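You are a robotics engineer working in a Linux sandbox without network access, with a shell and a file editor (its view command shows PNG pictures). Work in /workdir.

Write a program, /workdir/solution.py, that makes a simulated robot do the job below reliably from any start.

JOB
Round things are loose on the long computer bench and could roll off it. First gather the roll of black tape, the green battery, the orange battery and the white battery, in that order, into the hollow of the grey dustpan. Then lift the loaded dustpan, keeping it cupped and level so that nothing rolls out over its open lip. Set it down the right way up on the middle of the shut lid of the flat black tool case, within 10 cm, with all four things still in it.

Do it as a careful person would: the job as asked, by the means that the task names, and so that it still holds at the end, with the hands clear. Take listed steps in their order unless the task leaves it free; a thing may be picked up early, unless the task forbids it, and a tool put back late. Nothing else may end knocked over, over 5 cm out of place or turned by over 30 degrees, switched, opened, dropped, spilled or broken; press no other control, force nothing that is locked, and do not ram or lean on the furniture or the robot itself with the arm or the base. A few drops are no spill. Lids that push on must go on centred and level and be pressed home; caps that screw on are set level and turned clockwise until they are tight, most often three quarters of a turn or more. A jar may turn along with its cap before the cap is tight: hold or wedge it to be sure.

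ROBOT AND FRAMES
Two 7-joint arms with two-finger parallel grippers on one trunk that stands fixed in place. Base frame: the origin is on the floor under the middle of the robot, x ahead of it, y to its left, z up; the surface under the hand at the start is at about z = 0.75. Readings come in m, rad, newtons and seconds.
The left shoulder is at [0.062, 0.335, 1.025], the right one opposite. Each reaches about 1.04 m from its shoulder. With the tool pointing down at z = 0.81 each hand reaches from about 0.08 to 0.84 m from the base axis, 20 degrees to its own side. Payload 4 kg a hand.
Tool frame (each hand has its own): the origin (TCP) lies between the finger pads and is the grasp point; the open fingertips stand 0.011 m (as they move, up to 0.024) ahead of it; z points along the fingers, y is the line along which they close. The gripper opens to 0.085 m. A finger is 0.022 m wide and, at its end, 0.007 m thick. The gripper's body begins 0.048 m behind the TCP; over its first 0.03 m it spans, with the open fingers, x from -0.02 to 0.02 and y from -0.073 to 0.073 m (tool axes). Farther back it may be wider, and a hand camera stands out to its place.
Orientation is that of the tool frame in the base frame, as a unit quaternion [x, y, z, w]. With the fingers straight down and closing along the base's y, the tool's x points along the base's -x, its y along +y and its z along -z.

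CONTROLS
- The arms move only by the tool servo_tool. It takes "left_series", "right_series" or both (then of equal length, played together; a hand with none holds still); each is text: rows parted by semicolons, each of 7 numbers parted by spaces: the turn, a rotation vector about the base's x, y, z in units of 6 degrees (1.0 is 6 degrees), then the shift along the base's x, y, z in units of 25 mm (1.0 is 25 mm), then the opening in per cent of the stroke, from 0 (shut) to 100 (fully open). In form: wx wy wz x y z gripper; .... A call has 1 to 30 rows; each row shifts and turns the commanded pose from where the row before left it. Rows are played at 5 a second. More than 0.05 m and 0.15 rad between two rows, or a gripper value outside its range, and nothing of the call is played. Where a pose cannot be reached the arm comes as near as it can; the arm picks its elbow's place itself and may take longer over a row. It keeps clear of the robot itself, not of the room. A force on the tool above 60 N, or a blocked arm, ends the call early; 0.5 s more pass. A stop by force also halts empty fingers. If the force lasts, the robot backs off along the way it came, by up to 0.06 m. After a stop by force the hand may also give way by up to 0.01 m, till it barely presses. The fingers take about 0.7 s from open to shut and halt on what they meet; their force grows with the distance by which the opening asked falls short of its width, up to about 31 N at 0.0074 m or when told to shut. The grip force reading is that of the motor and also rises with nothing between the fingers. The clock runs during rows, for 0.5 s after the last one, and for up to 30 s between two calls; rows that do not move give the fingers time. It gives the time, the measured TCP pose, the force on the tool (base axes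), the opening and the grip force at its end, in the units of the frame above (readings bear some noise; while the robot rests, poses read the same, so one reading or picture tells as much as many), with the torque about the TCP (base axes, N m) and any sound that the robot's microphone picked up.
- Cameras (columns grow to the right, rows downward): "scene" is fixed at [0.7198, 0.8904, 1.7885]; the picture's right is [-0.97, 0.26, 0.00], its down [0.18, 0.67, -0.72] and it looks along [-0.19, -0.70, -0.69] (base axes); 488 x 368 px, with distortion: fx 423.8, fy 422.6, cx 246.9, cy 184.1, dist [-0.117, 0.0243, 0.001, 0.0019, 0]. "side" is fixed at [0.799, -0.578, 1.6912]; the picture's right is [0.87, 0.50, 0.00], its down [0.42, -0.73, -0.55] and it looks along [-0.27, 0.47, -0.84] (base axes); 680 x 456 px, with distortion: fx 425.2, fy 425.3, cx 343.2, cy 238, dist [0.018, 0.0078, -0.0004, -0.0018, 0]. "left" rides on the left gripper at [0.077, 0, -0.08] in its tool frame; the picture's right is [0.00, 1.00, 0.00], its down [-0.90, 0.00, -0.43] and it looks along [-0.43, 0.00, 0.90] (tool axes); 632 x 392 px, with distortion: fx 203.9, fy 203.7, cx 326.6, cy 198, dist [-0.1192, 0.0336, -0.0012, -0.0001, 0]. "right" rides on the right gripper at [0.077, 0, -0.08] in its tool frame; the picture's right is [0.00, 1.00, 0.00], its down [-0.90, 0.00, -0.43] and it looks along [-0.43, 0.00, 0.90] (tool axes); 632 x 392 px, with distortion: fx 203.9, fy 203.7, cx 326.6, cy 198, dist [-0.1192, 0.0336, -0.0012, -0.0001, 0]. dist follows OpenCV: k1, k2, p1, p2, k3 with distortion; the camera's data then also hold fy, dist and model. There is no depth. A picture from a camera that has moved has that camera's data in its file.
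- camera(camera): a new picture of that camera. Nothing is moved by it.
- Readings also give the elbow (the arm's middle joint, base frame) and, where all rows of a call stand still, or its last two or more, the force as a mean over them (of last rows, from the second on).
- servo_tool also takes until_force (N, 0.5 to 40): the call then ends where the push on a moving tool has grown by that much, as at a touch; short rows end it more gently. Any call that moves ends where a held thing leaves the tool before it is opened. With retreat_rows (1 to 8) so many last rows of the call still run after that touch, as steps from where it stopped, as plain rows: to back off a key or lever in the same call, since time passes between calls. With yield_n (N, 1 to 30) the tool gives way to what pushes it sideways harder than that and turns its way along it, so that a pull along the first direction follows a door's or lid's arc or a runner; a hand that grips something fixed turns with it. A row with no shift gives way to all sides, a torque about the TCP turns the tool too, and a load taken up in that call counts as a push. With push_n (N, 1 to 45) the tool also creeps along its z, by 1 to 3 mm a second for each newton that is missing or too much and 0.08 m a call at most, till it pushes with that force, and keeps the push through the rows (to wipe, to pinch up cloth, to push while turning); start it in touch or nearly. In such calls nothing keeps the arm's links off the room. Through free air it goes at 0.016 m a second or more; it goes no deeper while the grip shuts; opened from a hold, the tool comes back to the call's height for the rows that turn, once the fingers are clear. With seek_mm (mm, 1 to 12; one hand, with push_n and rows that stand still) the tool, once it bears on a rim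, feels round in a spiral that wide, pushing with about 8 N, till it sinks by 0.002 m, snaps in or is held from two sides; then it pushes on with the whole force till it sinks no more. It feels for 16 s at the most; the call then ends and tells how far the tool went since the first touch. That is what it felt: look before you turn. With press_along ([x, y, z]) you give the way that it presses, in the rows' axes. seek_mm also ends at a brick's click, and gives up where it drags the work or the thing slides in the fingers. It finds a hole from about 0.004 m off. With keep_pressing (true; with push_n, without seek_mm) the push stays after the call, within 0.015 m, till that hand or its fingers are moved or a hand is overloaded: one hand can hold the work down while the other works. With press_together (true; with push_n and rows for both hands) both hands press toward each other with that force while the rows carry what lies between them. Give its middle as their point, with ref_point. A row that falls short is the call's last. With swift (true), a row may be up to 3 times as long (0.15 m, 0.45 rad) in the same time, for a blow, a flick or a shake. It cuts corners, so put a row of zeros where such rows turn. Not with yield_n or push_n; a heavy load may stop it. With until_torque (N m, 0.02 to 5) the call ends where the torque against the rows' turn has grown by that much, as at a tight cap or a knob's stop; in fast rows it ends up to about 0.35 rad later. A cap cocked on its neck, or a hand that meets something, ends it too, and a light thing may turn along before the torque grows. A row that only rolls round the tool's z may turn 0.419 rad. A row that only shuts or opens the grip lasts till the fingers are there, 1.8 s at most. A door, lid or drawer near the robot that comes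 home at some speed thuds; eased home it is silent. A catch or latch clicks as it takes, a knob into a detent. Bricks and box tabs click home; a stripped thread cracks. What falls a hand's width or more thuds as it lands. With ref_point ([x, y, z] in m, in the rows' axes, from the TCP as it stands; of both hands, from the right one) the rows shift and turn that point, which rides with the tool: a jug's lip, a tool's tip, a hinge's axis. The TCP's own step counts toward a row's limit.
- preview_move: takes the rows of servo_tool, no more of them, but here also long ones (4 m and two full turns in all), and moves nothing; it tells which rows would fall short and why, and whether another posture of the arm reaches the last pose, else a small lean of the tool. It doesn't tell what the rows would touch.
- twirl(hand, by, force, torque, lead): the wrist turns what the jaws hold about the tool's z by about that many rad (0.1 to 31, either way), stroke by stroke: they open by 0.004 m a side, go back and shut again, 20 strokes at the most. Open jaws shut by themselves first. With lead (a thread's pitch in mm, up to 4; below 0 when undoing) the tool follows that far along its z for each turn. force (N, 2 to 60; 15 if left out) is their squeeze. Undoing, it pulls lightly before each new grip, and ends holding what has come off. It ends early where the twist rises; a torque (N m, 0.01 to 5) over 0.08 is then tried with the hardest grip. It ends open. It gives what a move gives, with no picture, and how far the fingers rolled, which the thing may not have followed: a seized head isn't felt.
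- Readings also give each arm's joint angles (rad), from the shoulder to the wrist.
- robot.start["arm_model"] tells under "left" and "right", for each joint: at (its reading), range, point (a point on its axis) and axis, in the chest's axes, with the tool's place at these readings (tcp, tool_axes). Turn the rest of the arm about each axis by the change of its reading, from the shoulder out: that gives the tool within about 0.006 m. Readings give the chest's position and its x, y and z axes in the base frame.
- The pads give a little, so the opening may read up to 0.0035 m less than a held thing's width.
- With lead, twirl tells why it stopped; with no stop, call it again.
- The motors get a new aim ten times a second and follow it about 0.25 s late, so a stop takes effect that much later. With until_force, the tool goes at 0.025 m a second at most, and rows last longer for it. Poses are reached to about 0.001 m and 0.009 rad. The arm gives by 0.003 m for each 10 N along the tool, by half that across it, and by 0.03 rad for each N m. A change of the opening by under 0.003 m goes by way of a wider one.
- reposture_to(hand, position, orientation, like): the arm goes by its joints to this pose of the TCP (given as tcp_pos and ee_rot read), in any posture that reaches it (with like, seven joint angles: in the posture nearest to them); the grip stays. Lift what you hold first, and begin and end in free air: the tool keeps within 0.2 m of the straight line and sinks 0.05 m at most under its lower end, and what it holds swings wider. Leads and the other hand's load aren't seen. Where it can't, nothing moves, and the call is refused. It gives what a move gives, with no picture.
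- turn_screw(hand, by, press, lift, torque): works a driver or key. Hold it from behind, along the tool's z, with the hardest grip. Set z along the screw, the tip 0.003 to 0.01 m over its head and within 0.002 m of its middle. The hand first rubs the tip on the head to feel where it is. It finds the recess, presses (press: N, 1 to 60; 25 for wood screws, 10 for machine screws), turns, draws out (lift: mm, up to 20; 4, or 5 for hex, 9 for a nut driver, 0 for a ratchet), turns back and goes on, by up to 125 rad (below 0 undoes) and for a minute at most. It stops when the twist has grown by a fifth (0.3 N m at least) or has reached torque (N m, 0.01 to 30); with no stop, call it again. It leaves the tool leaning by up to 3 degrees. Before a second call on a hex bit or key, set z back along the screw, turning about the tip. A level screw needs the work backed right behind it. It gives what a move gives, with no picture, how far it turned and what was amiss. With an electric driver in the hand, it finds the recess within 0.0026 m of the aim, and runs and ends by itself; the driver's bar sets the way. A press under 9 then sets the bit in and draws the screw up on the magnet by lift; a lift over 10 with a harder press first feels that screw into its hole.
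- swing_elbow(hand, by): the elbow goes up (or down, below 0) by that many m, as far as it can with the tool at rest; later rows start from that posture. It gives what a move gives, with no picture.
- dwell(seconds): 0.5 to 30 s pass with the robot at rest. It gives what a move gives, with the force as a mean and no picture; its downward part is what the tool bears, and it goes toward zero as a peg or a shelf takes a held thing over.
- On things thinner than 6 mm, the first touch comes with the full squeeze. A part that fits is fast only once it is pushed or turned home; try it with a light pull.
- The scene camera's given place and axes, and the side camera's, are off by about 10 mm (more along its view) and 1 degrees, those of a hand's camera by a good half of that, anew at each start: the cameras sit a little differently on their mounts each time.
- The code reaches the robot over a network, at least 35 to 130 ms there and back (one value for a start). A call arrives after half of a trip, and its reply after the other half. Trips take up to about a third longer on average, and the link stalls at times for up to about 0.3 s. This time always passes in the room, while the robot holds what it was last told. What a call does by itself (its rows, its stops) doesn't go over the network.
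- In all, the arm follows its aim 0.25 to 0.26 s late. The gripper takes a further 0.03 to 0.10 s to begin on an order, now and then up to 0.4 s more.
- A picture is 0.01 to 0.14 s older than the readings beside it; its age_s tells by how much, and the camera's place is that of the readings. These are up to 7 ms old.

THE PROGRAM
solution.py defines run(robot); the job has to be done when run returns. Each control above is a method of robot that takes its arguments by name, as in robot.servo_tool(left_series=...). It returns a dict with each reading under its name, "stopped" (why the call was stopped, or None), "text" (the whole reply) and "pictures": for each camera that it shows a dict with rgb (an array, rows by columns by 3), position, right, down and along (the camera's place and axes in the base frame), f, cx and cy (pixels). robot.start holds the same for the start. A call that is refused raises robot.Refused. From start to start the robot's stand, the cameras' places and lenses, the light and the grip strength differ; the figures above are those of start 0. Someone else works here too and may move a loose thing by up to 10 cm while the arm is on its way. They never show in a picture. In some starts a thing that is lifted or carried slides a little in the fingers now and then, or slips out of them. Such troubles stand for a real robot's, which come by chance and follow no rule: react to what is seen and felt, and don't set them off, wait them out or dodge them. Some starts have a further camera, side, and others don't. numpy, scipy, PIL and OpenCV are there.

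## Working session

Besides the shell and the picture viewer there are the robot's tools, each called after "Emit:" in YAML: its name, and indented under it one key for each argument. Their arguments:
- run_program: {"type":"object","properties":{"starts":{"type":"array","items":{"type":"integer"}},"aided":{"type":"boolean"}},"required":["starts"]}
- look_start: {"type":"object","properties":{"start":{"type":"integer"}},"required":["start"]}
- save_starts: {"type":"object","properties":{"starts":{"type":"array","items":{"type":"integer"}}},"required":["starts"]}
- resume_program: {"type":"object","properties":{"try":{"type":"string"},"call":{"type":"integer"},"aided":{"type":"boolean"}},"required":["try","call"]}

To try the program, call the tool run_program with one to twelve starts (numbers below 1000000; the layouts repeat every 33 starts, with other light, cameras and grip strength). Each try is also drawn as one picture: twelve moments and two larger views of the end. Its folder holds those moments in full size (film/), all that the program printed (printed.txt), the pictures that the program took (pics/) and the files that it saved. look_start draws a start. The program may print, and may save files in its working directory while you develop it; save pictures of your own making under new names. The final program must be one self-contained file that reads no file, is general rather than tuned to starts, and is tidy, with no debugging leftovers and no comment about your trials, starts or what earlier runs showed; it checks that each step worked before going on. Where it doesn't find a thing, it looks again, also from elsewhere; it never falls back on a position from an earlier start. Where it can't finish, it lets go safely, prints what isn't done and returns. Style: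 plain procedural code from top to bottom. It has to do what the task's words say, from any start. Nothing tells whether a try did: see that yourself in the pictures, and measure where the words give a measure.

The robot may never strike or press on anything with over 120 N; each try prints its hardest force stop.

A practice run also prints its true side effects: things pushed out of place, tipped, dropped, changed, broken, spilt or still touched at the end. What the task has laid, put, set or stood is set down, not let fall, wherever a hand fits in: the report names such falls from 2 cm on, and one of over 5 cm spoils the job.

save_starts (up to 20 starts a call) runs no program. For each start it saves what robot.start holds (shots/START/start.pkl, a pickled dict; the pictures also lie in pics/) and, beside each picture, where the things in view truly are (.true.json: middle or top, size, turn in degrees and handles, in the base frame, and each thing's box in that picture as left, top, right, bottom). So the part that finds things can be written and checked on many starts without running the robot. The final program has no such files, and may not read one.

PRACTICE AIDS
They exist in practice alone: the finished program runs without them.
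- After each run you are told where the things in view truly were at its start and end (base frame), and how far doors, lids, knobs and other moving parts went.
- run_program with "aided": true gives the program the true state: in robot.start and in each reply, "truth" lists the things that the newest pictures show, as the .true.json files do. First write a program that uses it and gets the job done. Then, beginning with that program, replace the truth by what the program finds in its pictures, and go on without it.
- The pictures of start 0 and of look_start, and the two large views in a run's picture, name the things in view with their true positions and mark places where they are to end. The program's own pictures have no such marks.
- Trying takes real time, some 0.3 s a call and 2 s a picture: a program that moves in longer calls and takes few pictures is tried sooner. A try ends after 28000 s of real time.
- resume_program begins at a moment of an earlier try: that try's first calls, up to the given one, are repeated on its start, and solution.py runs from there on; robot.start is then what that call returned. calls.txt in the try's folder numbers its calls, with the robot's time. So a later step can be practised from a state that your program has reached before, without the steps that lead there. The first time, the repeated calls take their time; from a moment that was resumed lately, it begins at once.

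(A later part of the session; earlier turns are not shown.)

Emit:
run_program:
  starts: [100,101,102,103,104,105,106,107,108,109,110,111]

```text
start 100: the program ran to its end; ended at 384 s after 187 calls; force stops 0; side effects: none; picture: runs/016_start100/film.png
truly, at the start (base frame, m): insulating tape middle [0.43, 0.1, 0.759], turned -90.0 degrees; dustpan top [0.48, -0.291, 0.755], turned 0.0 degrees; green cell middle [0.406, -0.065, 0.757], turned -10.0 degrees; orange cell middle [0.521, 0.046, 0.757], turned -20.0 degrees; white cell middle [0.533, -0.062, 0.757], turned 30.0 degrees; dustpan middle [0.442, -0.291, 0.782], turned 0.0 degrees; tool case lid middle [0.792, 0.415, 0.811], turned to -0.0 degrees (shut 0.0, open 100.0); cable plug middle [0.457, 0.208, 0.754], turned -55.0 degrees; thin data cable middle [0.531, 0.278, 0.752]; red meter probe middle [0.679, 0.144, 0.757], turned 125.0 degrees; strap buckle middle [0.642, 0.288, 0.757], turned -66.0 degrees; red test lead middle [0.678, -0.027, 0.757]; power bank middle [0.786, 0.193, 0.762], turned -85.0 degrees; monitor middle [0.781, -0.302, 0.942], turned -95.0 degrees; blue card reader middle [0.78, 0.278, 0.77], turned -87.0 degrees; near yellow multimeter dial dial middle [0.792, 0.027, 0.793], turned to 0.0 degrees (shut 0.0, open 120.0)
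truly, at the end (base frame, m): insulating tape middle [0.772, 0.394, 0.841], turned -83.0 degrees; dustpan top [0.792, 0.411, 0.833], turned 0.0 degrees; green cell middle [0.773, 0.301, 0.839], turned -94.0 degrees; orange cell middle [0.775, 0.447, 0.839], turned -94.0 degrees; white cell middle [0.771, 0.429, 0.838], turned 87.0 degrees; dustpan middle [0.755, 0.41, 0.86], turned 0.0 degrees; tool case lid middle [0.792, 0.415, 0.811], turned to -0.0 degrees (shut 0.0, open 100.0); black tool case middle [0.779, 0.414, 0.771], turned -87.0 degrees; strap buckle middle [0.642, 0.288, 0.757], turned -66.0 degrees; blue card reader middle [0.78, 0.278, 0.77], turned -87.0 degrees; mouse cord middle [0.623, 0.539, 0.753]; thin data cable middle [0.531, 0.278, 0.752]; mouse middle [0.482, 0.501, 0.768], turned -78.0 degrees; power bank middle [0.786, 0.193, 0.762], turned -85.0 degrees; red meter probe middle [0.679, 0.144, 0.757], turned 125.0 degrees; rear black meter probe middle [0.883, 0.206, 0.757], turned 89.0 degrees
truly, parts that move: tool case lid turns from 0 (shut) to 100 (open) degrees: -0 at the start, -0 to -0 on the way, -0 at the end; near yellow multimeter dial dial turns from 0 (shut) to 120 (open) degrees: 0 at the start, 0 to 0 on the way, 0 at the end; monitor power button slides from 0 (shut) to 3 (open) mm: -0 at the start, -0 to -0 on the way, -0 at the end; far yellow multimeter dial dial turns from 0 (shut) to 120 (open) degrees: 0 at the start, 0 to 0 on the way, 0 at the end; big laptop lid turns from 0 (shut) to 135 (open) degrees: 113 at the start, 113 to 113 on the way, 113 at the end
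Done: the dustpan stands on the tool case with all four things in it.

start 101: the program ran to its end; ended at 318 s after 160 calls; force stops 0; side effects: none; picture: runs/016_start101/film.png
truly, at the start (base frame, m): insulating tape middle [0.43, 0.05, 0.759], turned -90.0 degrees; dustpan top [0.48, -0.341, 0.755], turned 0.0 degrees; green cell middle [0.406, -0.115, 0.757], turned -10.0 degrees; orange cell middle [0.521, -0.004, 0.757], turned -20.0 degrees; white cell middle [0.533, -0.112, 0.757], turned 30.0 degrees; dustpan middle [0.442, -0.341, 0.782], turned 0.0 degrees; tool case lid middle [0.792, 0.365, 0.811], turned to -0.0 degrees (shut 0.0, open 100.0); monitor middle [0.781, -0.352, 0.942], turned -95.0 degrees; cable plug middle [0.457, 0.158, 0.754], turned -55.0 degrees; thin data cable middle [0.531, 0.228, 0.752]; black meter probe middle [0.695, -0.204, 0.757], turned 145.0 degrees; red test lead middle [0.678, -0.077, 0.757]; strap buckle middle [0.642, 0.238, 0.757], turned -66.0 degrees; monitor cord middle [0.86, -0.31, 0.864]; red meter probe middle [0.679, 0.094, 0.757], turned 125.0 degrees; far yellow multimeter dial dial middle [0.805, -0.142, 0.793], turned to 0.0 degrees (shut 0.0, open 120.0)
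truly, at the end (base frame, m): insulating tape middle [0.769, 0.344, 0.841], turned -90.0 degrees; dustpan top [0.792, 0.359, 0.833], turned 0.0 degrees; green cell middle [0.769, 0.281, 0.839], turned -89.0 degrees; orange cell middle [0.767, 0.436, 0.839], turned -89.0 degrees; white cell middle [0.77, 0.402, 0.839], turned -90.0 degrees; dustpan middle [0.754, 0.359, 0.86], turned 0.0 degrees; tool case lid middle [0.792, 0.365, 0.811], turned to -0.0 degrees (shut 0.0, open 100.0); black tool case middle [0.779, 0.364, 0.771], turned -87.0 degrees; strap buckle middle [0.642, 0.238, 0.757], turned -66.0 degrees; blue card reader middle [0.78, 0.228, 0.77], turned -87.0 degrees; mouse cord middle [0.623, 0.489, 0.753]; thin data cable middle [0.531, 0.228, 0.752]; mouse middle [0.482, 0.451, 0.768], turned -78.0 degrees; power bank middle [0.786, 0.143, 0.762], turned -85.0 degrees; red meter probe middle [0.679, 0.094, 0.757], turned 125.0 degrees; rear black meter probe middle [0.883, 0.156, 0.757], turned 89.0 degrees
truly, parts that move: tool case lid turns from 0 (shut) to 100 (open) degrees: -0 at the start, -0 to -0 on the way, -0 at the end; far yellow multimeter dial dial turns from 0 (shut) to 120 (open) degrees: 0 at the start, 0 to 0 on the way, 0 at the end; near yellow multimeter dial dial turns from 0 (shut) to 120 (open) degrees: 0 at the start, 0 to 0 on the way, 0 at the end; monitor power button slides from 0 (shut) to 3 (open) mm: -0 at the start, -0 to -0 on the way, -0 at the end
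Done: the dustpan stands on the tool case with all four things in it.

start 102: the program ran to its end; ended at 372 s after 182 calls; force stops 0; side effects: none; picture: runs/016_start102/film.png
truly, at the start (base frame, m): insulating tape middle [0.43, 0.0, 0.759], turned -90.0 degrees; dustpan top [0.48, -0.391, 0.755], turned 0.0 degrees; green cell middle [0.406, -0.165, 0.757], turned -10.0 degrees; orange cell middle [0.521, -0.054, 0.757], turned -20.0 degrees; white cell middle [0.533, -0.162, 0.757], turned 30.0 degrees; dustpan middle [0.442, -0.391, 0.782], turned 0.0 degrees; tool case lid middle [0.792, 0.315, 0.811], turned to -0.0 degrees (shut 0.0, open 100.0); monitor middle [0.781, -0.402, 0.942], turned -95.0 degrees; black meter probe middle [0.695, -0.254, 0.757], turned 145.0 degrees; cable plug middle [0.457, 0.108, 0.754], turned -55.0 degrees; monitor cord middle [0.86, -0.36, 0.864]; thin data cable middle [0.531, 0.178, 0.752]; red test lead middle [0.678, -0.127, 0.757]; black test lead middle [0.812, -0.27, 0.762]; far yellow multimeter dial dial middle [0.805, -0.192, 0.793], turned to 0.0 degrees (shut 0.0, open 120.0); strap buckle middle [0.642, 0.188, 0.757], turned -66.0 degrees
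truly, at the end (base frame, m): insulating tape middle [0.769, 0.294, 0.841], turned -91.0 degrees; dustpan top [0.792, 0.311, 0.833], turned 0.0 degrees; green cell middle [0.77, 0.232, 0.839], turned -90.0 degrees; orange cell middle [0.771, 0.385, 0.839], turned -90.0 degrees; white cell middle [0.768, 0.347, 0.839], turned -90.0 degrees; dustpan middle [0.754, 0.311, 0.86], turned 0.0 degrees; tool case lid middle [0.792, 0.315, 0.811], turned to -0.0 degrees (shut 0.0, open 100.0); black tool case middle [0.779, 0.314, 0.771], turned -87.0 degrees; strap buckle middle [0.642, 0.188, 0.757], turned -66.0 degrees; blue card reader middle [0.78, 0.178, 0.77], turned -87.0 degrees; mouse cord middle [0.623, 0.439, 0.753]; thin data cable middle [0.531, 0.178, 0.752]; mouse middle [0.482, 0.401, 0.768], turned -78.0 degrees; power bank middle [0.786, 0.093, 0.762], turned -85.0 degrees; red meter probe middle [0.679, 0.044, 0.757], turned 125.0 degrees; rear black meter probe middle [0.883, 0.106, 0.757], turned 89.0 degrees
truly, parts that move: tool case lid turns from 0 (shut) to 100 (open) degrees: -0 at the start, -0 to -0 on the way, -0 at the end; far yellow multimeter dial dial turns from 0 (shut) to 120 (open) degrees: 0 at the start, 0 to 0 on the way, 0 at the end; near yellow multimeter dial dial turns from 0 (shut) to 120 (open) degrees: 0 at the start, 0 to 0 on the way, 0 at the end; monitor power button slides from 0 (shut) to 3 (open) mm: -0 at the start, -0 to -0 on the way, -0 at the end
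Done: the dustpan stands on the tool case with all four things in it.

start 103: the program ran to its end; ended at 335 s after 161 calls; force stops 0; side effects: none; picture: runs/016_start103/film.png
truly, at the start (base frame, m): insulating tape middle [0.43, 0.1, 0.759], turned -90.0 degrees; dustpan top [0.48, -0.291, 0.755], turned 0.0 degrees; green cell middle [0.406, -0.065, 0.757], turned -10.0 degrees; orange cell middle [0.521, 0.046, 0.757], turned -20.0 degrees; white cell middle [0.533, -0.062, 0.757], turned 30.0 degrees; dustpan middle [0.442, -0.291, 0.782], turned 0.0 degrees; tool case lid middle [0.792, 0.415, 0.811], turned to -0.0 degrees (shut 0.0, open 100.0); cable plug middle [0.457, 0.208, 0.754], turned -55.0 degrees; thin data cable middle [0.531, 0.278, 0.752]; monitor middle [0.781, -0.302, 0.942], turned -95.0 degrees; strap buckle middle [0.642, 0.288, 0.757], turned -66.0 degrees; red meter probe middle [0.679, 0.144, 0.757], turned 125.0 degrees; blue card reader middle [0.78, 0.278, 0.77], turned -87.0 degrees; power bank middle [0.786, 0.193, 0.762], turned -85.0 degrees; red test lead middle [0.678, -0.027, 0.757]; near yellow multimeter dial dial middle [0.792, 0.027, 0.793], turned to 0.0 degrees (shut 0.0, open 120.0)
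truly, at the end (base frame, m): insulating tape middle [0.769, 0.391, 0.841], turned -91.0 degrees; dustpan top [0.792, 0.408, 0.833], turned 0.0 degrees; green cell middle [0.769, 0.341, 0.839], turned -91.0 degrees; orange cell middle [0.769, 0.497, 0.839], turned 91.0 degrees; white cell middle [0.769, 0.466, 0.839], turned 90.0 degrees; dustpan middle [0.754, 0.408, 0.86], turned 0.0 degrees; tool case lid middle [0.792, 0.415, 0.811], turned to -0.0 degrees (shut 0.0, open 100.0); black tool case middle [0.779, 0.414, 0.771], turned -87.0 degrees; strap buckle middle [0.642, 0.288, 0.757], turned -66.0 degrees; blue card reader middle [0.78, 0.278, 0.77], turned -87.0 degrees; mouse cord middle [0.623, 0.539, 0.753]; thin data cable middle [0.531, 0.278, 0.752]; mouse middle [0.482, 0.501, 0.768], turned -78.0 degrees; power bank middle [0.786, 0.193, 0.762], turned -85.0 degrees; red meter probe middle [0.679, 0.144, 0.757], turned 125.0 degrees; rear black meter probe middle [0.883, 0.206, 0.757], turned 89.0 degrees
truly, parts that move: tool case lid turns from 0 (shut) to 100 (open) degrees: -0 at the start, -0 to -0 on the way, -0 at the end; near yellow multimeter dial dial turns from 0 (shut) to 120 (open) degrees: 0 at the start, 0 to 0 on the way, 0 at the end; monitor power button slides from 0 (shut) to 3 (open) mm: -0 at the start, -0 to -0 on the way, -0 at the end; far yellow multimeter dial dial turns from 0 (shut) to 120 (open) degrees: 0 at the start, 0 to 0 on the way, 0 at the end
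Done: the dustpan stands on the tool case with all four things in it.

start 104: the program ran to its end; ended at 326 s after 159 calls; force stops 0; side effects: none; picture: runs/016_start104/film.png
truly, at the start (base frame, m): insulating tape middle [0.43, 0.05, 0.759], turned -90.0 degrees; dustpan top [0.48, -0.341, 0.755], turned 0.0 degrees; green cell middle [0.406, -0.115, 0.757], turned -10.0 degrees; orange cell middle [0.521, -0.004, 0.757], turned -20.0 degrees; white cell middle [0.533, -0.112, 0.757], turned 30.0 degrees; dustpan middle [0.442, -0.341, 0.782], turned 0.0 degrees; tool case lid middle [0.792, 0.365, 0.811], turned to -0.0 degrees (shut 0.0, open 100.0); cable plug middle [0.457, 0.158, 0.754], turned -55.0 degrees; monitor middle [0.781, -0.352, 0.942], turned -95.0 degrees; thin data cable middle [0.531, 0.228, 0.752]; strap buckle middle [0.642, 0.238, 0.757], turned -66.0 degrees; red meter probe middle [0.679, 0.094, 0.757], turned 125.0 degrees; red test lead middle [0.678, -0.077, 0.757]; black meter probe middle [0.695, -0.204, 0.757], turned 145.0 degrees; near yellow multimeter dial dial middle [0.792, -0.023, 0.793], turned to 0.0 degrees (shut 0.0, open 120.0)
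truly, at the end (base frame, m): insulating tape middle [0.769, 0.345, 0.841], turned -90.0 degrees; dustpan top [0.793, 0.359, 0.833], turned 0.0 degrees; green cell middle [0.77, 0.286, 0.839], turned -90.0 degrees; orange cell middle [0.768, 0.443, 0.839], turned -90.0 degrees; white cell middle [0.77, 0.393, 0.839], turned 87.0 degrees; dustpan middle [0.755, 0.359, 0.86], turned 0.0 degrees; tool case lid middle [0.792, 0.365, 0.811], turned to -0.0 degrees (shut 0.0, open 100.0); black tool case middle [0.779, 0.364, 0.771], turned -87.0 degrees; strap buckle middle [0.642, 0.238, 0.757], turned -66.0 degrees; blue card reader middle [0.78, 0.228, 0.77], turned -87.0 degrees; mouse cord middle [0.623, 0.489, 0.753]; thin data cable middle [0.531, 0.228, 0.752]; mouse middle [0.482, 0.451, 0.768], turned -78.0 degrees; power bank middle [0.786, 0.143, 0.762], turned -85.0 degrees; red meter probe middle [0.679, 0.094, 0.757], turned 125.0 degrees; rear black meter probe middle [0.883, 0.156, 0.757], turned 89.0 degrees
truly, parts that move: tool case lid turns from 0 (shut) to 100 (open) degrees: -0 at the start, -0 to -0 on the way, -0 at the end; near yellow multimeter dial dial turns from 0 (shut) to 120 (open) degrees: 0 at the start, 0 to 0 on the way, 0 at the end; monitor power button slides from 0 (shut) to 3 (open) mm: -0 at the start, -0 to -0 on the way, -0 at the end; far yellow multimeter dial dial turns from 0 (shut) to 120 (open) degrees: 0 at the start, 0 to 0 on the way, 0 at the end
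Done: the dustpan stands on the tool case with all four things in it.

start 105: the program ran to its end; ended at 365 s after 189 calls; force stops 0; side effects: none; picture: runs/016_start105/film.png
truly, at the start (base frame, m): insulating tape middle [0.43, 0.0, 0.759], turned -90.0 degrees; dustpan top [0.48, -0.391, 0.755], turned 0.0 degrees; green cell middle [0.406, -0.165, 0.757], turned -10.0 degrees; orange cell middle [0.521, -0.054, 0.757], turned -20.0 degrees; white cell middle [0.533, -0.162, 0.757], turned 30.0 degrees; dustpan middle [0.442, -0.391, 0.782], turned 0.0 degrees; tool case lid middle [0.792, 0.315, 0.811], turned to -0.0 degrees (shut 0.0, open 100.0); cable plug middle [0.457, 0.108, 0.754], turned -55.0 degrees; monitor middle [0.781, -0.402, 0.942], turned -95.0 degrees; thin data cable middle [0.531, 0.178, 0.752]; strap buckle middle [0.642, 0.188, 0.757], turned -66.0 degrees; red meter probe middle [0.679, 0.044, 0.757], turned 125.0 degrees; black meter probe middle [0.695, -0.254, 0.757], turned 145.0 degrees; red test lead middle [0.678, -0.127, 0.757]
truly, at the end (base frame, m): insulating tape middle [0.769, 0.295, 0.841], turned -91.0 degrees; dustpan top [0.792, 0.31, 0.833], turned 0.0 degrees; green cell middle [0.77, 0.253, 0.839], turned 91.0 degrees; orange cell middle [0.768, 0.421, 0.839], turned 89.0 degrees; white cell middle [0.767, 0.366, 0.839], turned -94.0 degrees; dustpan middle [0.754, 0.31, 0.86], turned 0.0 degrees; tool case lid middle [0.792, 0.315, 0.811], turned to -0.0 degrees (shut 0.0, open 100.0); black tool case middle [0.779, 0.314, 0.771], turned -87.0 degrees; strap buckle middle [0.642, 0.188, 0.757], turned -66.0 degrees; blue card reader middle [0.78, 0.178, 0.77], turned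 -87.0 degrees; mouse cord middle [0.623, 0.439, 0.753]; thin data cable middle [0.531, 0.178, 0.752]; mouse middle [0.482, 0.401, 0.768], turned -78.0 degrees; power bank middle [0.786, 0.093, 0.762], turned -85.0 degrees; red meter probe middle [0.679, 0.044, 0.757], turned 125.0 degrees; rear black meter probe middle [0.883, 0.106, 0.757], turned 89.0 degrees
truly, parts that move: tool case lid turns from 0 (shut) to 100 (open) degrees: -0 at the start, -0 to -0 on the way, -0 at the end; near yellow multimeter dial dial turns from 0 (shut) to 120 (open) degrees: 0 at the start, 0 to 0 on the way, 0 at the end; monitor power button slides from 0 (shut) to 3 (open) mm: -0 at the start, -0 to -0 on the way, -0 at the end; far yellow multimeter dial dial turns from 0 (shut) to 120 (open) degrees: 0 at the start, 0 to 0 on the way, 0 at the end
Done: the dustpan stands on the tool case with all four things in it.

start 106: the program ran to its end; ended at 333 s after 167 calls; force stops 0; side effects: none; picture: runs/016_start106/film.png
truly, at the start (base frame, m): insulating tape middle [0.43, 0.1, 0.759], turned -90.0 degrees; dustpan top [0.48, -0.291, 0.755], turned 0.0 degrees; green cell middle [0.406, -0.065, 0.757], turned -10.0 degrees; orange cell middle [0.521, 0.046, 0.757], turned -20.0 degrees; white cell middle [0.533, -0.062, 0.757], turned 30.0 degrees; dustpan middle [0.442, -0.291, 0.782], turned 0.0 degrees; tool case lid middle [0.792, 0.415, 0.811], turned to -0.0 degrees (shut 0.0, open 100.0); monitor middle [0.781, -0.302, 0.942], turned -95.0 degrees; cable plug middle [0.457, 0.208, 0.754], turned -55.0 degrees; thin data cable middle [0.531, 0.278, 0.752]; red meter probe middle [0.679, 0.144, 0.757], turned 125.0 degrees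; strap buckle middle [0.642, 0.288, 0.757], turned -66.0 degrees; red test lead middle [0.678, -0.027, 0.757]; near yellow multimeter dial dial middle [0.792, 0.027, 0.793], turned to 0.0 degrees (shut 0.0, open 120.0); power bank middle [0.786, 0.193, 0.762], turned -85.0 degrees; black meter probe middle [0.695, -0.154, 0.757], turned 145.0 degrees
truly, at the end (base frame, m): insulating tape middle [0.767, 0.402, 0.841], turned -83.0 degrees; dustpan top [0.791, 0.418, 0.833], turned 0.0 degrees; green cell middle [0.769, 0.367, 0.839], turned 90.0 degrees; orange cell middle [0.767, 0.504, 0.839], turned -95.0 degrees; white cell middle [0.769, 0.471, 0.839], turned 94.0 degrees; dustpan middle [0.753, 0.418, 0.86], turned 0.0 degrees; tool case lid middle [0.792, 0.415, 0.811], turned to -0.0 degrees (shut 0.0, open 100.0); black tool case middle [0.779, 0.414, 0.771], turned -87.0 degrees; strap buckle middle [0.642, 0.288, 0.757], turned -66.0 degrees; blue card reader middle [0.78, 0.278, 0.77], turned -87.0 degrees; mouse cord middle [0.623, 0.539, 0.753]; mouse middle [0.482, 0.501, 0.768], turned -78.0 degrees; thin data cable middle [0.531, 0.278, 0.752]; power bank middle [0.786, 0.193, 0.762], turned -85.0 degrees; red meter probe middle [0.679, 0.144, 0.757], turned 125.0 degrees; rear black meter probe middle [0.883, 0.206, 0.757], turned 89.0 degrees
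truly, parts that move: tool case lid turns from 0 (shut) to 100 (open) degrees: -0 at the start, -0 to -0 on the way, -0 at the end; near yellow multimeter dial dial turns from 0 (shut) to 120 (open) degrees: 0 at the start, 0 to 0 on the way, 0 at the end; monitor power button slides from 0 (shut) to 3 (open) mm: -0 at the start, -0 to -0 on the way, -0 at the end; far yellow multimeter dial dial turns from 0 (shut) to 120 (open) degrees: 0 at the start, 0 to 0 on the way, 0 at the end
Done: the dustpan stands on the tool case with all four things in it.

start 107: the program ran to its end; ended at 329 s after 166 calls; force stops 0; side effects: none; picture: runs/016_start107/film.png
truly, at the start (base frame, m): insulating tape middle [0.43, 0.05, 0.759], turned -90.0 degrees; dustpan top [0.48, -0.341, 0.755], turned 0.0 degrees; green cell middle [0.406, -0.115, 0.757], turned -10.0 degrees; orange cell middle [0.521, -0.004, 0.757], turned -20.0 degrees; white cell middle [0.533, -0.112, 0.757], turned 30.0 degrees; dustpan middle [0.442, -0.341, 0.782], turned 0.0 degrees; tool case lid middle [0.792, 0.365, 0.811], turned to -0.0 degrees (shut 0.0, open 100.0); cable plug middle [0.457, 0.158, 0.754], turned -55.0 degrees; thin data cable middle [0.531, 0.228, 0.752]; red meter probe middle [0.679, 0.094, 0.757], turned 125.0 degrees; strap buckle middle [0.642, 0.238, 0.757], turned -66.0 degrees; red test lead middle [0.678, -0.077, 0.757]; power bank middle [0.786, 0.143, 0.762], turned -85.0 degrees; near yellow multimeter dial dial middle [0.792, -0.023, 0.793], turned to 0.0 degrees (shut 0.0, open 120.0); blue card reader middle [0.78, 0.228, 0.77], turned -87.0 degrees; rear black test lead middle [0.802, 0.052, 0.765]
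truly, at the end (base frame, m): insulating tape middle [0.77, 0.339, 0.841], turned -90.0 degrees; dustpan top [0.792, 0.358, 0.833], turned 0.0 degrees; green cell middle [0.771, 0.287, 0.839], turned -91.0 degrees; orange cell middle [0.77, 0.442, 0.839], turned -92.0 degrees; white cell middle [0.768, 0.414, 0.839], turned 91.0 degrees; dustpan middle [0.754, 0.358, 0.86], turned 0.0 degrees; tool case lid middle [0.792, 0.365, 0.811], turned to -0.0 degrees (shut 0.0, open 100.0); black tool case middle [0.779, 0.364, 0.771], turned -87.0 degrees; strap buckle middle [0.642, 0.238, 0.757], turned -66.0 degrees; blue card reader middle [0.78, 0.228, 0.77], turned -87.0 degrees; mouse cord middle [0.623, 0.489, 0.753]; thin data cable middle [0.531, 0.228, 0.752]; mouse middle [0.482, 0.451, 0.768], turned -78.0 degrees; power bank middle [0.786, 0.143, 0.762], turned -85.0 degrees; red meter probe middle [0.679, 0.094, 0.757], turned 125.0 degrees; monitor power button middle [0.707, -0.565, 0.841], slid to -0.0 (shut 0.0, open 0.003)
truly, parts that move: tool case lid turns from 0 (shut) to 100 (open) degrees: -0 at the start, -0 to -0 on the way, -0 at the end; near yellow multimeter dial dial turns from 0 (shut) to 120 (open) degrees: 0 at the start, 0 to 0 on the way, 0 at the end; monitor power button slides from 0 (shut) to 3 (open) mm: -0 at the start, -0 to -0 on the way, -0 at the end; far yellow multimeter dial dial turns from 0 (shut) to 120 (open) degrees: 0 at the start, 0 to 0 on the way, 0 at the end
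Done: the dustpan stands on the tool case with all four things in it.

start 108: the program ran to its end; ended at 374 s after 187 calls; force stops 0; side effects: none; picture: runs/016_start108/film.png
truly, at the start (base frame, m): insulating tape middle [0.43, 0.0, 0.759], turned -90.0 degrees; dustpan top [0.48, -0.391, 0.755], turned 0.0 degrees; green cell middle [0.406, -0.165, 0.757], turned -10.0 degrees; orange cell middle [0.521, -0.054, 0.757], turned -20.0 degrees; white cell middle [0.533, -0.162, 0.757], turned 30.0 degrees; dustpan middle [0.442, -0.391, 0.782], turned 0.0 degrees; tool case lid middle [0.792, 0.315, 0.811], turned to -0.0 degrees (shut 0.0, open 100.0); monitor middle [0.781, -0.402, 0.942], turned -95.0 degrees; cable plug middle [0.457, 0.108, 0.754], turned -55.0 degrees; thin data cable middle [0.531, 0.178, 0.752]; red meter probe middle [0.679, 0.044, 0.757], turned 125.0 degrees; strap buckle middle [0.642, 0.188, 0.757], turned -66.0 degrees; black meter probe middle [0.695, -0.254, 0.757], turned 145.0 degrees; red test lead middle [0.678, -0.127, 0.757]; power bank middle [0.786, 0.093, 0.762], turned -85.0 degrees; near yellow multimeter dial dial middle [0.792, -0.073, 0.793], turned to 0.0 degrees (shut 0.0, open 120.0)
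truly, at the end (base frame, m): insulating tape middle [0.767, 0.29, 0.841], turned -91.0 degrees; dustpan top [0.791, 0.309, 0.833], turned 0.0 degrees; green cell middle [0.772, 0.221, 0.839], turned 87.0 degrees; orange cell middle [0.771, 0.372, 0.839], turned -87.0 degrees; white cell middle [0.769, 0.346, 0.839], turned -90.0 degrees; dustpan middle [0.754, 0.309, 0.86], turned 0.0 degrees; tool case lid middle [0.792, 0.315, 0.811], turned to -0.0 degrees (shut 0.0, open 100.0); black tool case middle [0.779, 0.314, 0.771], turned -87.0 degrees; strap buckle middle [0.642, 0.188, 0.757], turned -66.0 degrees; blue card reader middle [0.78, 0.178, 0.77], turned -87.0 degrees; mouse cord middle [0.623, 0.439, 0.753]; thin data cable middle [0.531, 0.178, 0.752]; mouse middle [0.482, 0.401, 0.768], turned -78.0 degrees; power bank middle [0.786, 0.093, 0.762], turned -85.0 degrees; red meter probe middle [0.679, 0.044, 0.757], turned 125.0 degrees; rear black meter probe middle [0.883, 0.106, 0.757], turned 89.0 degrees
truly, parts that move: tool case lid turns from 0 (shut) to 100 (open) degrees: -0 at the start, -0 to -0 on the way, -0 at the end; near yellow multimeter dial dial turns from 0 (shut) to 120 (open) degrees: 0 at the start, 0 to 0 on the way, 0 at the end; monitor power button slides from 0 (shut) to 3 (open) mm: -0 at the start, -0 to -0 on the way, -0 at the end; far yellow multimeter dial dial turns from 0 (shut) to 120 (open) degrees: 0 at the start, 0 to 0 on the way, 0 at the end
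Done: the dustpan stands on the tool case with all four things in it.

start 109: the program ran to its end; ended at 342 s after 170 calls; force stops 0; side effects: none; picture: runs/016_start109/film.png
truly, at the start (base frame, m): insulating tape middle [0.43, 0.1, 0.759], turned -90.0 degrees; dustpan top [0.48, -0.291, 0.755], turned 0.0 degrees; green cell middle [0.406, -0.065, 0.757], turned -10.0 degrees; orange cell middle [0.521, 0.046, 0.757], turned -20.0 degrees; white cell middle [0.533, -0.062, 0.757], turned 30.0 degrees; dustpan middle [0.442, -0.291, 0.782], turned 0.0 degrees; tool case lid middle [0.792, 0.415, 0.811], turned to -0.0 degrees (shut 0.0, open 100.0); cable plug middle [0.457, 0.208, 0.754], turned -55.0 degrees; thin data cable middle [0.531, 0.278, 0.752]; strap buckle middle [0.642, 0.288, 0.757], turned -66.0 degrees; red meter probe middle [0.679, 0.144, 0.757], turned 125.0 degrees; monitor middle [0.781, -0.302, 0.942], turned -95.0 degrees; mouse middle [0.482, 0.501, 0.768], turned -78.0 degrees; blue card reader middle [0.78, 0.278, 0.77], turned -87.0 degrees; power bank middle [0.786, 0.193, 0.762], turned -85.0 degrees; red test lead middle [0.678, -0.027, 0.757]
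truly, at the end (base frame, m): insulating tape middle [0.769, 0.389, 0.841], turned -91.0 degrees; dustpan top [0.794, 0.406, 0.833], turned 0.0 degrees; green cell middle [0.772, 0.354, 0.839], turned 90.0 degrees; orange cell middle [0.772, 0.517, 0.839], turned -88.0 degrees; white cell middle [0.772, 0.492, 0.839], turned -90.0 degrees; dustpan middle [0.756, 0.406, 0.86], turned 0.0 degrees; tool case lid middle [0.792, 0.415, 0.811], turned to -0.0 degrees (shut 0.0, open 100.0); black tool case middle [0.779, 0.414, 0.771], turned -87.0 degrees; strap buckle middle [0.642, 0.288, 0.757], turned -66.0 degrees; blue card reader middle [0.78, 0.278, 0.77], turned -87.0 degrees; mouse cord middle [0.623, 0.539, 0.753]; thin data cable middle [0.531, 0.278, 0.752]; mouse middle [0.482, 0.501, 0.768], turned -78.0 degrees; power bank middle [0.786, 0.193, 0.762], turned -85.0 degrees; red meter probe middle [0.679, 0.144, 0.757], turned 125.0 degrees; rear black meter probe middle [0.883, 0.206, 0.757], turned 89.0 degrees
truly, parts that move: tool case lid turns from 0 (shut) to 100 (open) degrees: -0 at the start, -0 to -0 on the way, -0 at the end; monitor power button slides from 0 (shut) to 3 (open) mm: -0 at the start, -0 to -0 on the way, -0 at the end; near yellow multimeter dial dial turns from 0 (shut) to 120 (open) degrees: 0 at the start, 0 to 0 on the way, 0 at the end; far yellow multimeter dial dial turns from 0 (shut) to 120 (open) degrees: 0 at the start, 0 to 0 on the way, 0 at the end
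Done: the dustpan stands on the tool case with all four things in it.

start 110: the program ran to its end; ended at 341 s after 169 calls; force stops 0; side effects: none; picture: runs/016_start110/film.png
truly, at the start (base frame, m): insulating tape middle [0.43, 0.05, 0.759], turned -90.0 degrees; dustpan top [0.48, -0.341, 0.755], turned 0.0 degrees; green cell middle [0.406, -0.115, 0.757], turned -10.0 degrees; orange cell middle [0.521, -0.004, 0.757], turned -20.0 degrees; white cell middle [0.533, -0.112, 0.757], turned 30.0 degrees; dustpan middle [0.442, -0.341, 0.782], turned 0.0 degrees; tool case lid middle [0.792, 0.365, 0.811], turned to -0.0 degrees (shut 0.0, open 100.0); monitor middle [0.781, -0.352, 0.942], turned -95.0 degrees; black meter probe middle [0.695, -0.204, 0.757], turned 145.0 degrees; cable plug middle [0.457, 0.158, 0.754], turned -55.0 degrees; red test lead middle [0.678, -0.077, 0.757]; thin data cable middle [0.531, 0.228, 0.752]; far yellow multimeter dial dial middle [0.805, -0.142, 0.793], turned to 0.0 degrees (shut 0.0, open 120.0); monitor cord middle [0.86, -0.31, 0.864]; red meter probe middle [0.679, 0.094, 0.757], turned 125.0 degrees; strap buckle middle [0.642, 0.238, 0.757], turned -66.0 degrees
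truly, at the end (base frame, m): insulating tape middle [0.768, 0.343, 0.841], turned -91.0 degrees; dustpan top [0.791, 0.359, 0.833], turned 0.0 degrees; green cell middle [0.767, 0.302, 0.839], turned 90.0 degrees; orange cell middle [0.768, 0.45, 0.839], turned 90.0 degrees; white cell middle [0.77, 0.409, 0.839], turned -91.0 degrees; dustpan middle [0.753, 0.359, 0.86], turned 0.0 degrees; tool case lid middle [0.792, 0.365, 0.811], turned to -0.0 degrees (shut 0.0, open 100.0); black tool case middle [0.779, 0.364, 0.771], turned -87.0 degrees; strap buckle middle [0.642, 0.238, 0.757], turned -66.0 degrees; blue card reader middle [0.78, 0.228, 0.77], turned -87.0 degrees; mouse cord middle [0.623, 0.489, 0.753]; thin data cable middle [0.531, 0.228, 0.752]; mouse middle [0.482, 0.451, 0.768], turned -78.0 degrees; power bank middle [0.786, 0.143, 0.762], turned -85.0 degrees; red meter probe middle [0.679, 0.094, 0.757], turned 125.0 degrees; rear black meter probe middle [0.883, 0.156, 0.757], turned 89.0 degrees
truly, parts that move: tool case lid turns from 0 (shut) to 100 (open) degrees: -0 at the start, -0 to -0 on the way, -0 at the end; far yellow multimeter dial dial turns from 0 (shut) to 120 (open) degrees: 0 at the start, 0 to 0 on the way, 0 at the end; near yellow multimeter dial dial turns from 0 (shut) to 120 (open) degrees: 0 at the start, 0 to 0 on the way, 0 at the end; monitor power button slides from 0 (shut) to 3 (open) mm: -0 at the start, -0 to -0 on the way, -0 at the end
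Done: the dustpan stands on the tool case with all four things in it.

start 111: the program ran to its end; ended at 384 s after 182 calls; force stops 0; side effects: none; picture: runs/016_start111/film.png
truly, at the start (base frame, m): insulating tape middle [0.43, 0.0, 0.759], turned -90.0 degrees; dustpan top [0.48, -0.391, 0.755], turned 0.0 degrees; green cell middle [0.406, -0.165, 0.757], turned -10.0 degrees; orange cell middle [0.521, -0.054, 0.757], turned -20.0 degrees; white cell middle [0.533, -0.162, 0.757], turned 30.0 degrees; dustpan middle [0.442, -0.391, 0.782], turned 0.0 degrees; tool case lid middle [0.792, 0.315, 0.811], turned to -0.0 degrees (shut 0.0, open 100.0); monitor middle [0.781, -0.402, 0.942], turned -95.0 degrees; cable plug middle [0.457, 0.108, 0.754], turned -55.0 degrees; thin data cable middle [0.531, 0.178, 0.752]; black meter probe middle [0.695, -0.254, 0.757], turned 145.0 degrees; strap buckle middle [0.642, 0.188, 0.757], turned -66.0 degrees; monitor cord middle [0.86, -0.36, 0.864]; red meter probe middle [0.679, 0.044, 0.757], turned 125.0 degrees; red test lead middle [0.678, -0.127, 0.757]; black test lead middle [0.812, -0.27, 0.762]
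truly, at the end (base frame, m): insulating tape middle [0.768, 0.294, 0.841], turned -90.0 degrees; dustpan top [0.792, 0.311, 0.833], turned 0.0 degrees; green cell middle [0.77, 0.256, 0.839], turned 91.0 degrees; orange cell middle [0.77, 0.423, 0.839], turned -89.0 degrees; white cell middle [0.771, 0.409, 0.838], turned 92.0 degrees; dustpan middle [0.754, 0.311, 0.86], turned 0.0 degrees; tool case lid middle [0.792, 0.315, 0.811], turned to -0.0 degrees (shut 0.0, open 100.0); black tool case middle [0.779, 0.314, 0.771], turned -87.0 degrees; strap buckle middle [0.642, 0.188, 0.757], turned -66.0 degrees; blue card reader middle [0.78, 0.178, 0.77], turned -87.0 degrees; mouse cord middle [0.623, 0.439, 0.753]; thin data cable middle [0.531, 0.178, 0.752]; mouse middle [0.482, 0.401, 0.768], turned -78.0 degrees; power bank middle [0.786, 0.093, 0.762], turned -85.0 degrees; red meter probe middle [0.679, 0.044, 0.757], turned 125.0 degrees; rear black meter probe middle [0.883, 0.106, 0.757], turned 89.0 degrees
truly, parts that move: tool case lid turns from 0 (shut) to 100 (open) degrees: -0 at the start, -0 to -0 on the way, -0 at the end; near yellow multimeter dial dial turns from 0 (shut) to 120 (open) degrees: 0 at the start, 0 to 0 on the way, 0 at the end; far yellow multimeter dial dial turns from 0 (shut) to 120 (open) degrees: 0 at the start, 0 to 0 on the way, 0 at the end; monitor power button slides from 0 (shut) to 3 (open) mm: -0 at the start, -0 to -0 on the way, -0 at the end
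Done: the dustpan stands on the tool case with all four things in it.
```

View /workdir/runs/016_start100/film.png

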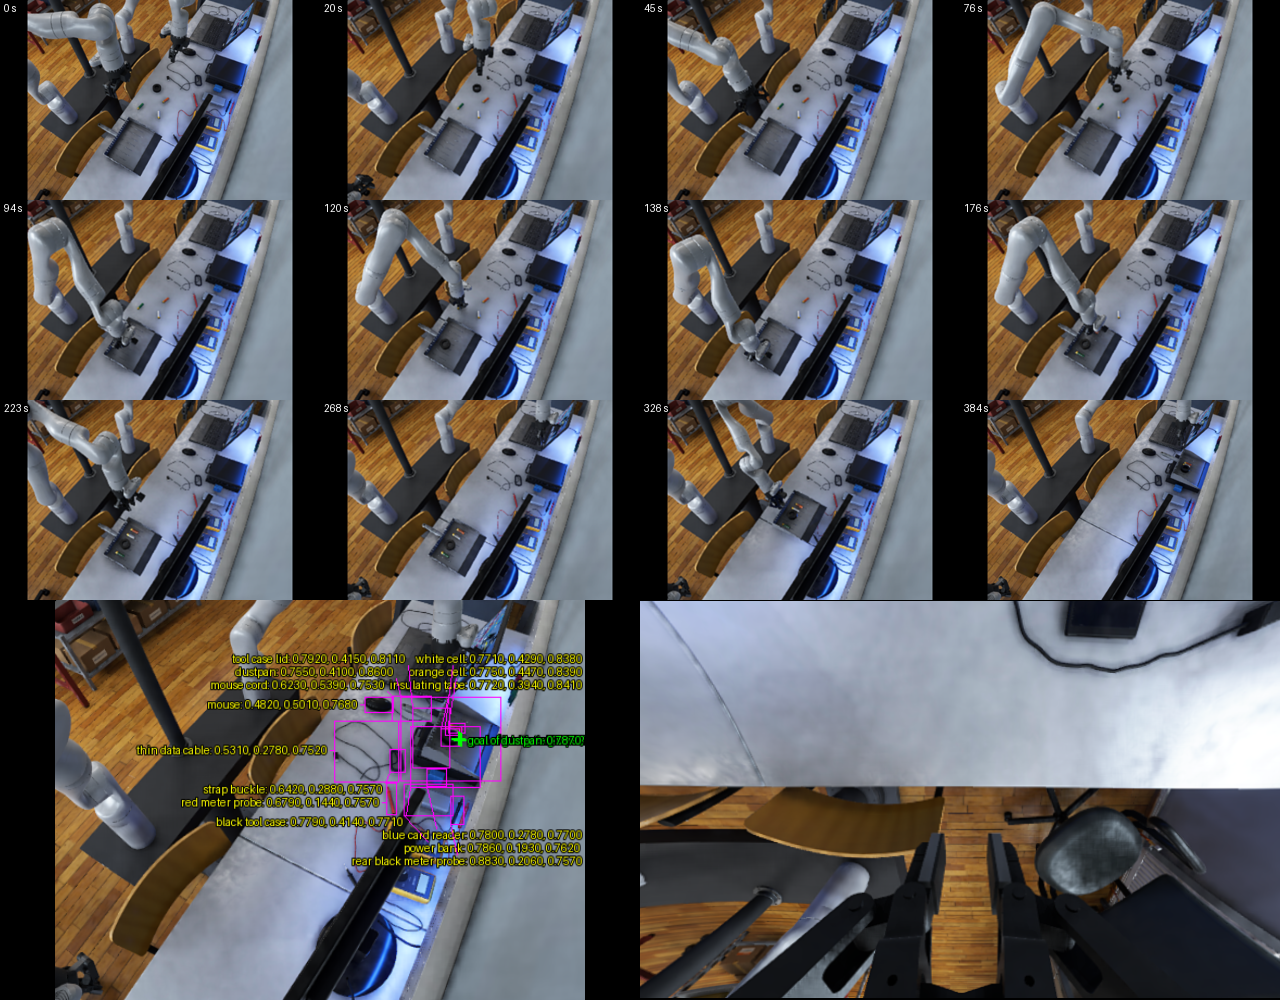

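```bash
cd /workdir; ls runs/016_start100 runs/016_start100/film; ls runs/016_start100/pics | tail -5; sed -n '1,3p;40,62p' runs/016_start100/calls.txt | cut -c1-240
```

```text
runs/016_start100:
calls.txt
film
film.png
pics
printed.txt
solution.py

runs/016_start100/film:
00_0s.png
01_20s.png
02_45s.png
03_76s.png
04_94s.png
05_120s.png
06_138s.png
07_176s.png
08_223s.png
09_268s.png
10_326s.png
11_384s.png
210_left.png
212_left.json
212_left.png
218_left.json
218_left.png
1 1.2 s servo_tool
2 3.4 s reposture_to
3 4.2 s servo_tool
40 84.5 s servo_tool
41 88.3 s servo_tool
42 89.1 s servo_tool
43 92.1 s servo_tool
44 93.7 s servo_tool
45 93.8 s camera
46 94.7 s servo_tool
47 97.5 s servo_tool
48 98.5 s servo_tool
49 99.7 s servo_tool
50 101.9 s servo_tool
51 102.0 s camera
52 113.6 s servo_tool
53 113.7 s camera
54 116.1 s servo_tool
55 118.9 s servo_tool
56 120.1 s servo_tool
57 121.7 s servo_tool
58 124.2 s servo_tool
59 128.2 s servo_tool
60 132.0 s servo_tool
61 133.8 s servo_tool
62 133.9 s camera
```

```bash
cd /workdir && python3 - <<'EOF'
import glob,json,os
for r in sorted(glob.glob('runs/016_*')):
    fs=sorted(glob.glob(r+'/pics/*.png'))
    print(r[9:], len(fs), ''.join(os.path.basename(f).split('_')[1][0] for f in fs))
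f=sorted(glob.glob('runs/016_start100/pics/*.json'))[30]
print(open(f).read()[:600])
EOF
```

```text
start100 63 lrssllllllrrrrrrrrrrrrrrrrrrrlllllllllrlllllllllllllllrllllllll
start101 54 lrssllllllrrrrrrrrrrrrrrrrrrrllllllllllllllllrllllllll
start102 61 lrssllllllrrrrrrrrrrrrrrrrrrrrrrrrrrrrrrrrlllllllllllrlllllll
start103 53 lrssllllllrrrrrrrrrrrrrrrrrrrllllllllllllllllrlllllll
start104 53 lrssllllllrrrrrrrrrrrrrrrrrrrllllllllllllllllrlllllll
start105 62 lrssllllllrrrrrrrrrrrrrrrrrrrrrrrrrrrrrrrrllllllllllllrlllllll
start106 53 lrssllllllrrrrrrrrrrrrrrrrrrrllllllllllllllllrlllllll
start107 53 lrssllllllrrrrrrrrrrrrrrrrrrrllllllllllllllllrlllllll
start108 62 lrssllllllrrrrrrrrrrrrrrrrrrrrrrrrrrrrrrrrllllllllllllrlllllll
start109 54 lrssllllllrrrrrrrrrrrrrrrrrrrllllllllllllllllrllllllll
start110 53 lrssllllllrrrrrrrrrrrrrrrrrrrllllllllllllllllrlllllll
start111 61 lrssllllllrrrrrrrrrrrrrrrrrrrrrrrrrrrrrrrrlllllllllllrlllllll
{"position": [0.4153, -0.2507, 1.0298], "right": [0.0016, -1.0, -0.001], "down": [-0.9952, -0.0017, 0.0985], "along": [-0.0986, 0.0009, -0.9952], "f": 203.9, "cx": 326.6, "cy": 198.0, "fy": 203.7, "dist": [-0.1192, 0.0336, -0.0012, -0.0001, 0], "model": "radial", "age_s": 0.05}
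```

```bash
cd /workdir && python3 - <<'EOF'
import glob,json,os,cv2,numpy as np
fs=sorted(glob.glob('runs/016_start100/pics/*.png'))[31:43]
ims=[]
for f in fs:
    im=cv2.resize(cv2.imread(f),(420,260)); j=json.load(open(f[:-3]+'json'))
    cv2.putText(im,os.path.basename(f)[:-4]+' z%.3f'%j['position'][2],(4,16),0,0.5,(0,255,255),1); ims.append(im)
cv2.imwrite('dev/a.png',np.vstack([np.hstack(ims[i:i+3]) for i in range(0,12,3)]))
ims=[]
for r in sorted(glob.glob('runs/016_*')):
    f=sorted(glob.glob(r+'/pics/*_left.png'))[-1]
    im=cv2.resize(cv2.imread(f)[20:260,150:500],(420,288)); cv2.putText(im,r[9:],(4,16),0,0.5,(0,255,255),1); ims.append(im)
cv2.imwrite('dev/b.png',np.vstack([np.hstack(ims[i:i+3]) for i in range(0,12,3)]))
# the hand's pitch while it carries the pan: it changes only to make up for a slide in the fingers
for r in sorted(glob.glob('runs/016_*')):
    out=[]
    for f in sorted(glob.glob(r+'/pics/*.json'))[29:]:
        j=json.load(open(f)); a=j['along']
        out.append(os.path.basename(f).split('_')[1][0]+'%.0f'%(np.degrees(np.arctan2(a[0],-a[2]))+25.6))
    print(r[9:],' '.join(out))
EOF
```

```text
start100 l20 l20 l20 l20 l23 l26 l12 l12 l12 r8 l20 l20 l20 l20 l24 l25 l25 l24 l25 l25 l25 l25 l25 l25 l25 r17 l25 l25 l28 l28 l28 l29 l24 l12
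start101 l20 l20 l20 l20 l24 l25 l24 l24 l24 l24 l24 l24 l24 l24 l24 l24 r18 l24 l28 l28 l28 l28 l28 l24 l12
start102 r4 r4 r4 r8 r8 r8 r8 r8 r8 r8 r8 r4 r8 l20 l20 l20 l20 l24 l24 l24 l24 l24 l24 l24 r17 l24 l24 l24 l24 l25 l21 l12
start103 l20 l20 l20 l20 l24 l25 l24 l24 l24 l24 l24 l24 l25 l24 l25 l24 r17 l24 l25 l25 l25 l25 l21 l12
start104 l20 l20 l20 l20 l24 l25 l24 l24 l24 l24 l24 l24 l24 l24 l24 l24 r17 l24 l25 l24 l24 l25 l21 l12
start105 r5 r4 r4 r8 r9 r8 r9 r8 r8 r9 r9 r4 r8 l20 l20 l20 l20 l24 l25 l24 l24 l24 l24 l24 l24 r18 l25 l24 l24 l24 l24 l21 l12
start106 l20 l20 l20 l20 l24 l24 l24 l24 l24 l24 l24 l24 l24 l25 l25 l24 r18 l25 l25 l25 l25 l25 l21 l12
start107 l20 l20 l20 l21 l24 l25 l25 l25 l24 l25 l24 l24 l25 l25 l24 l25 r17 l25 l25 l25 l25 l25 l21 l12
start108 r5 r4 r4 r8 r9 r8 r8 r8 r9 r9 r9 r5 r8 l20 l20 l20 l20 l24 l24 l24 l24 l24 l24 l24 l24 r17 l24 l24 l24 l24 l24 l20 l12
start109 l20 l20 l20 l20 l24 l24 l24 l24 l25 l24 l24 l25 l24 l24 l24 l24 r17 l24 l24 l25 l25 l25 l28 l24 l12
start110 l20 l21 l20 l20 l24 l24 l24 l24 l24 l24 l24 l24 l24 l24 l24 l24 r17 l24 l24 l24 l24 l25 l21 l12
start111 r4 r4 r4 r8 r8 r8 r8 r8 r8 r8 r8 r4 r8 l20 l20 l20 l20 l24 l25 l24 l24 l24 l24 l24 r18 l24 l24 l24 l24 l24 l21 l12
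```

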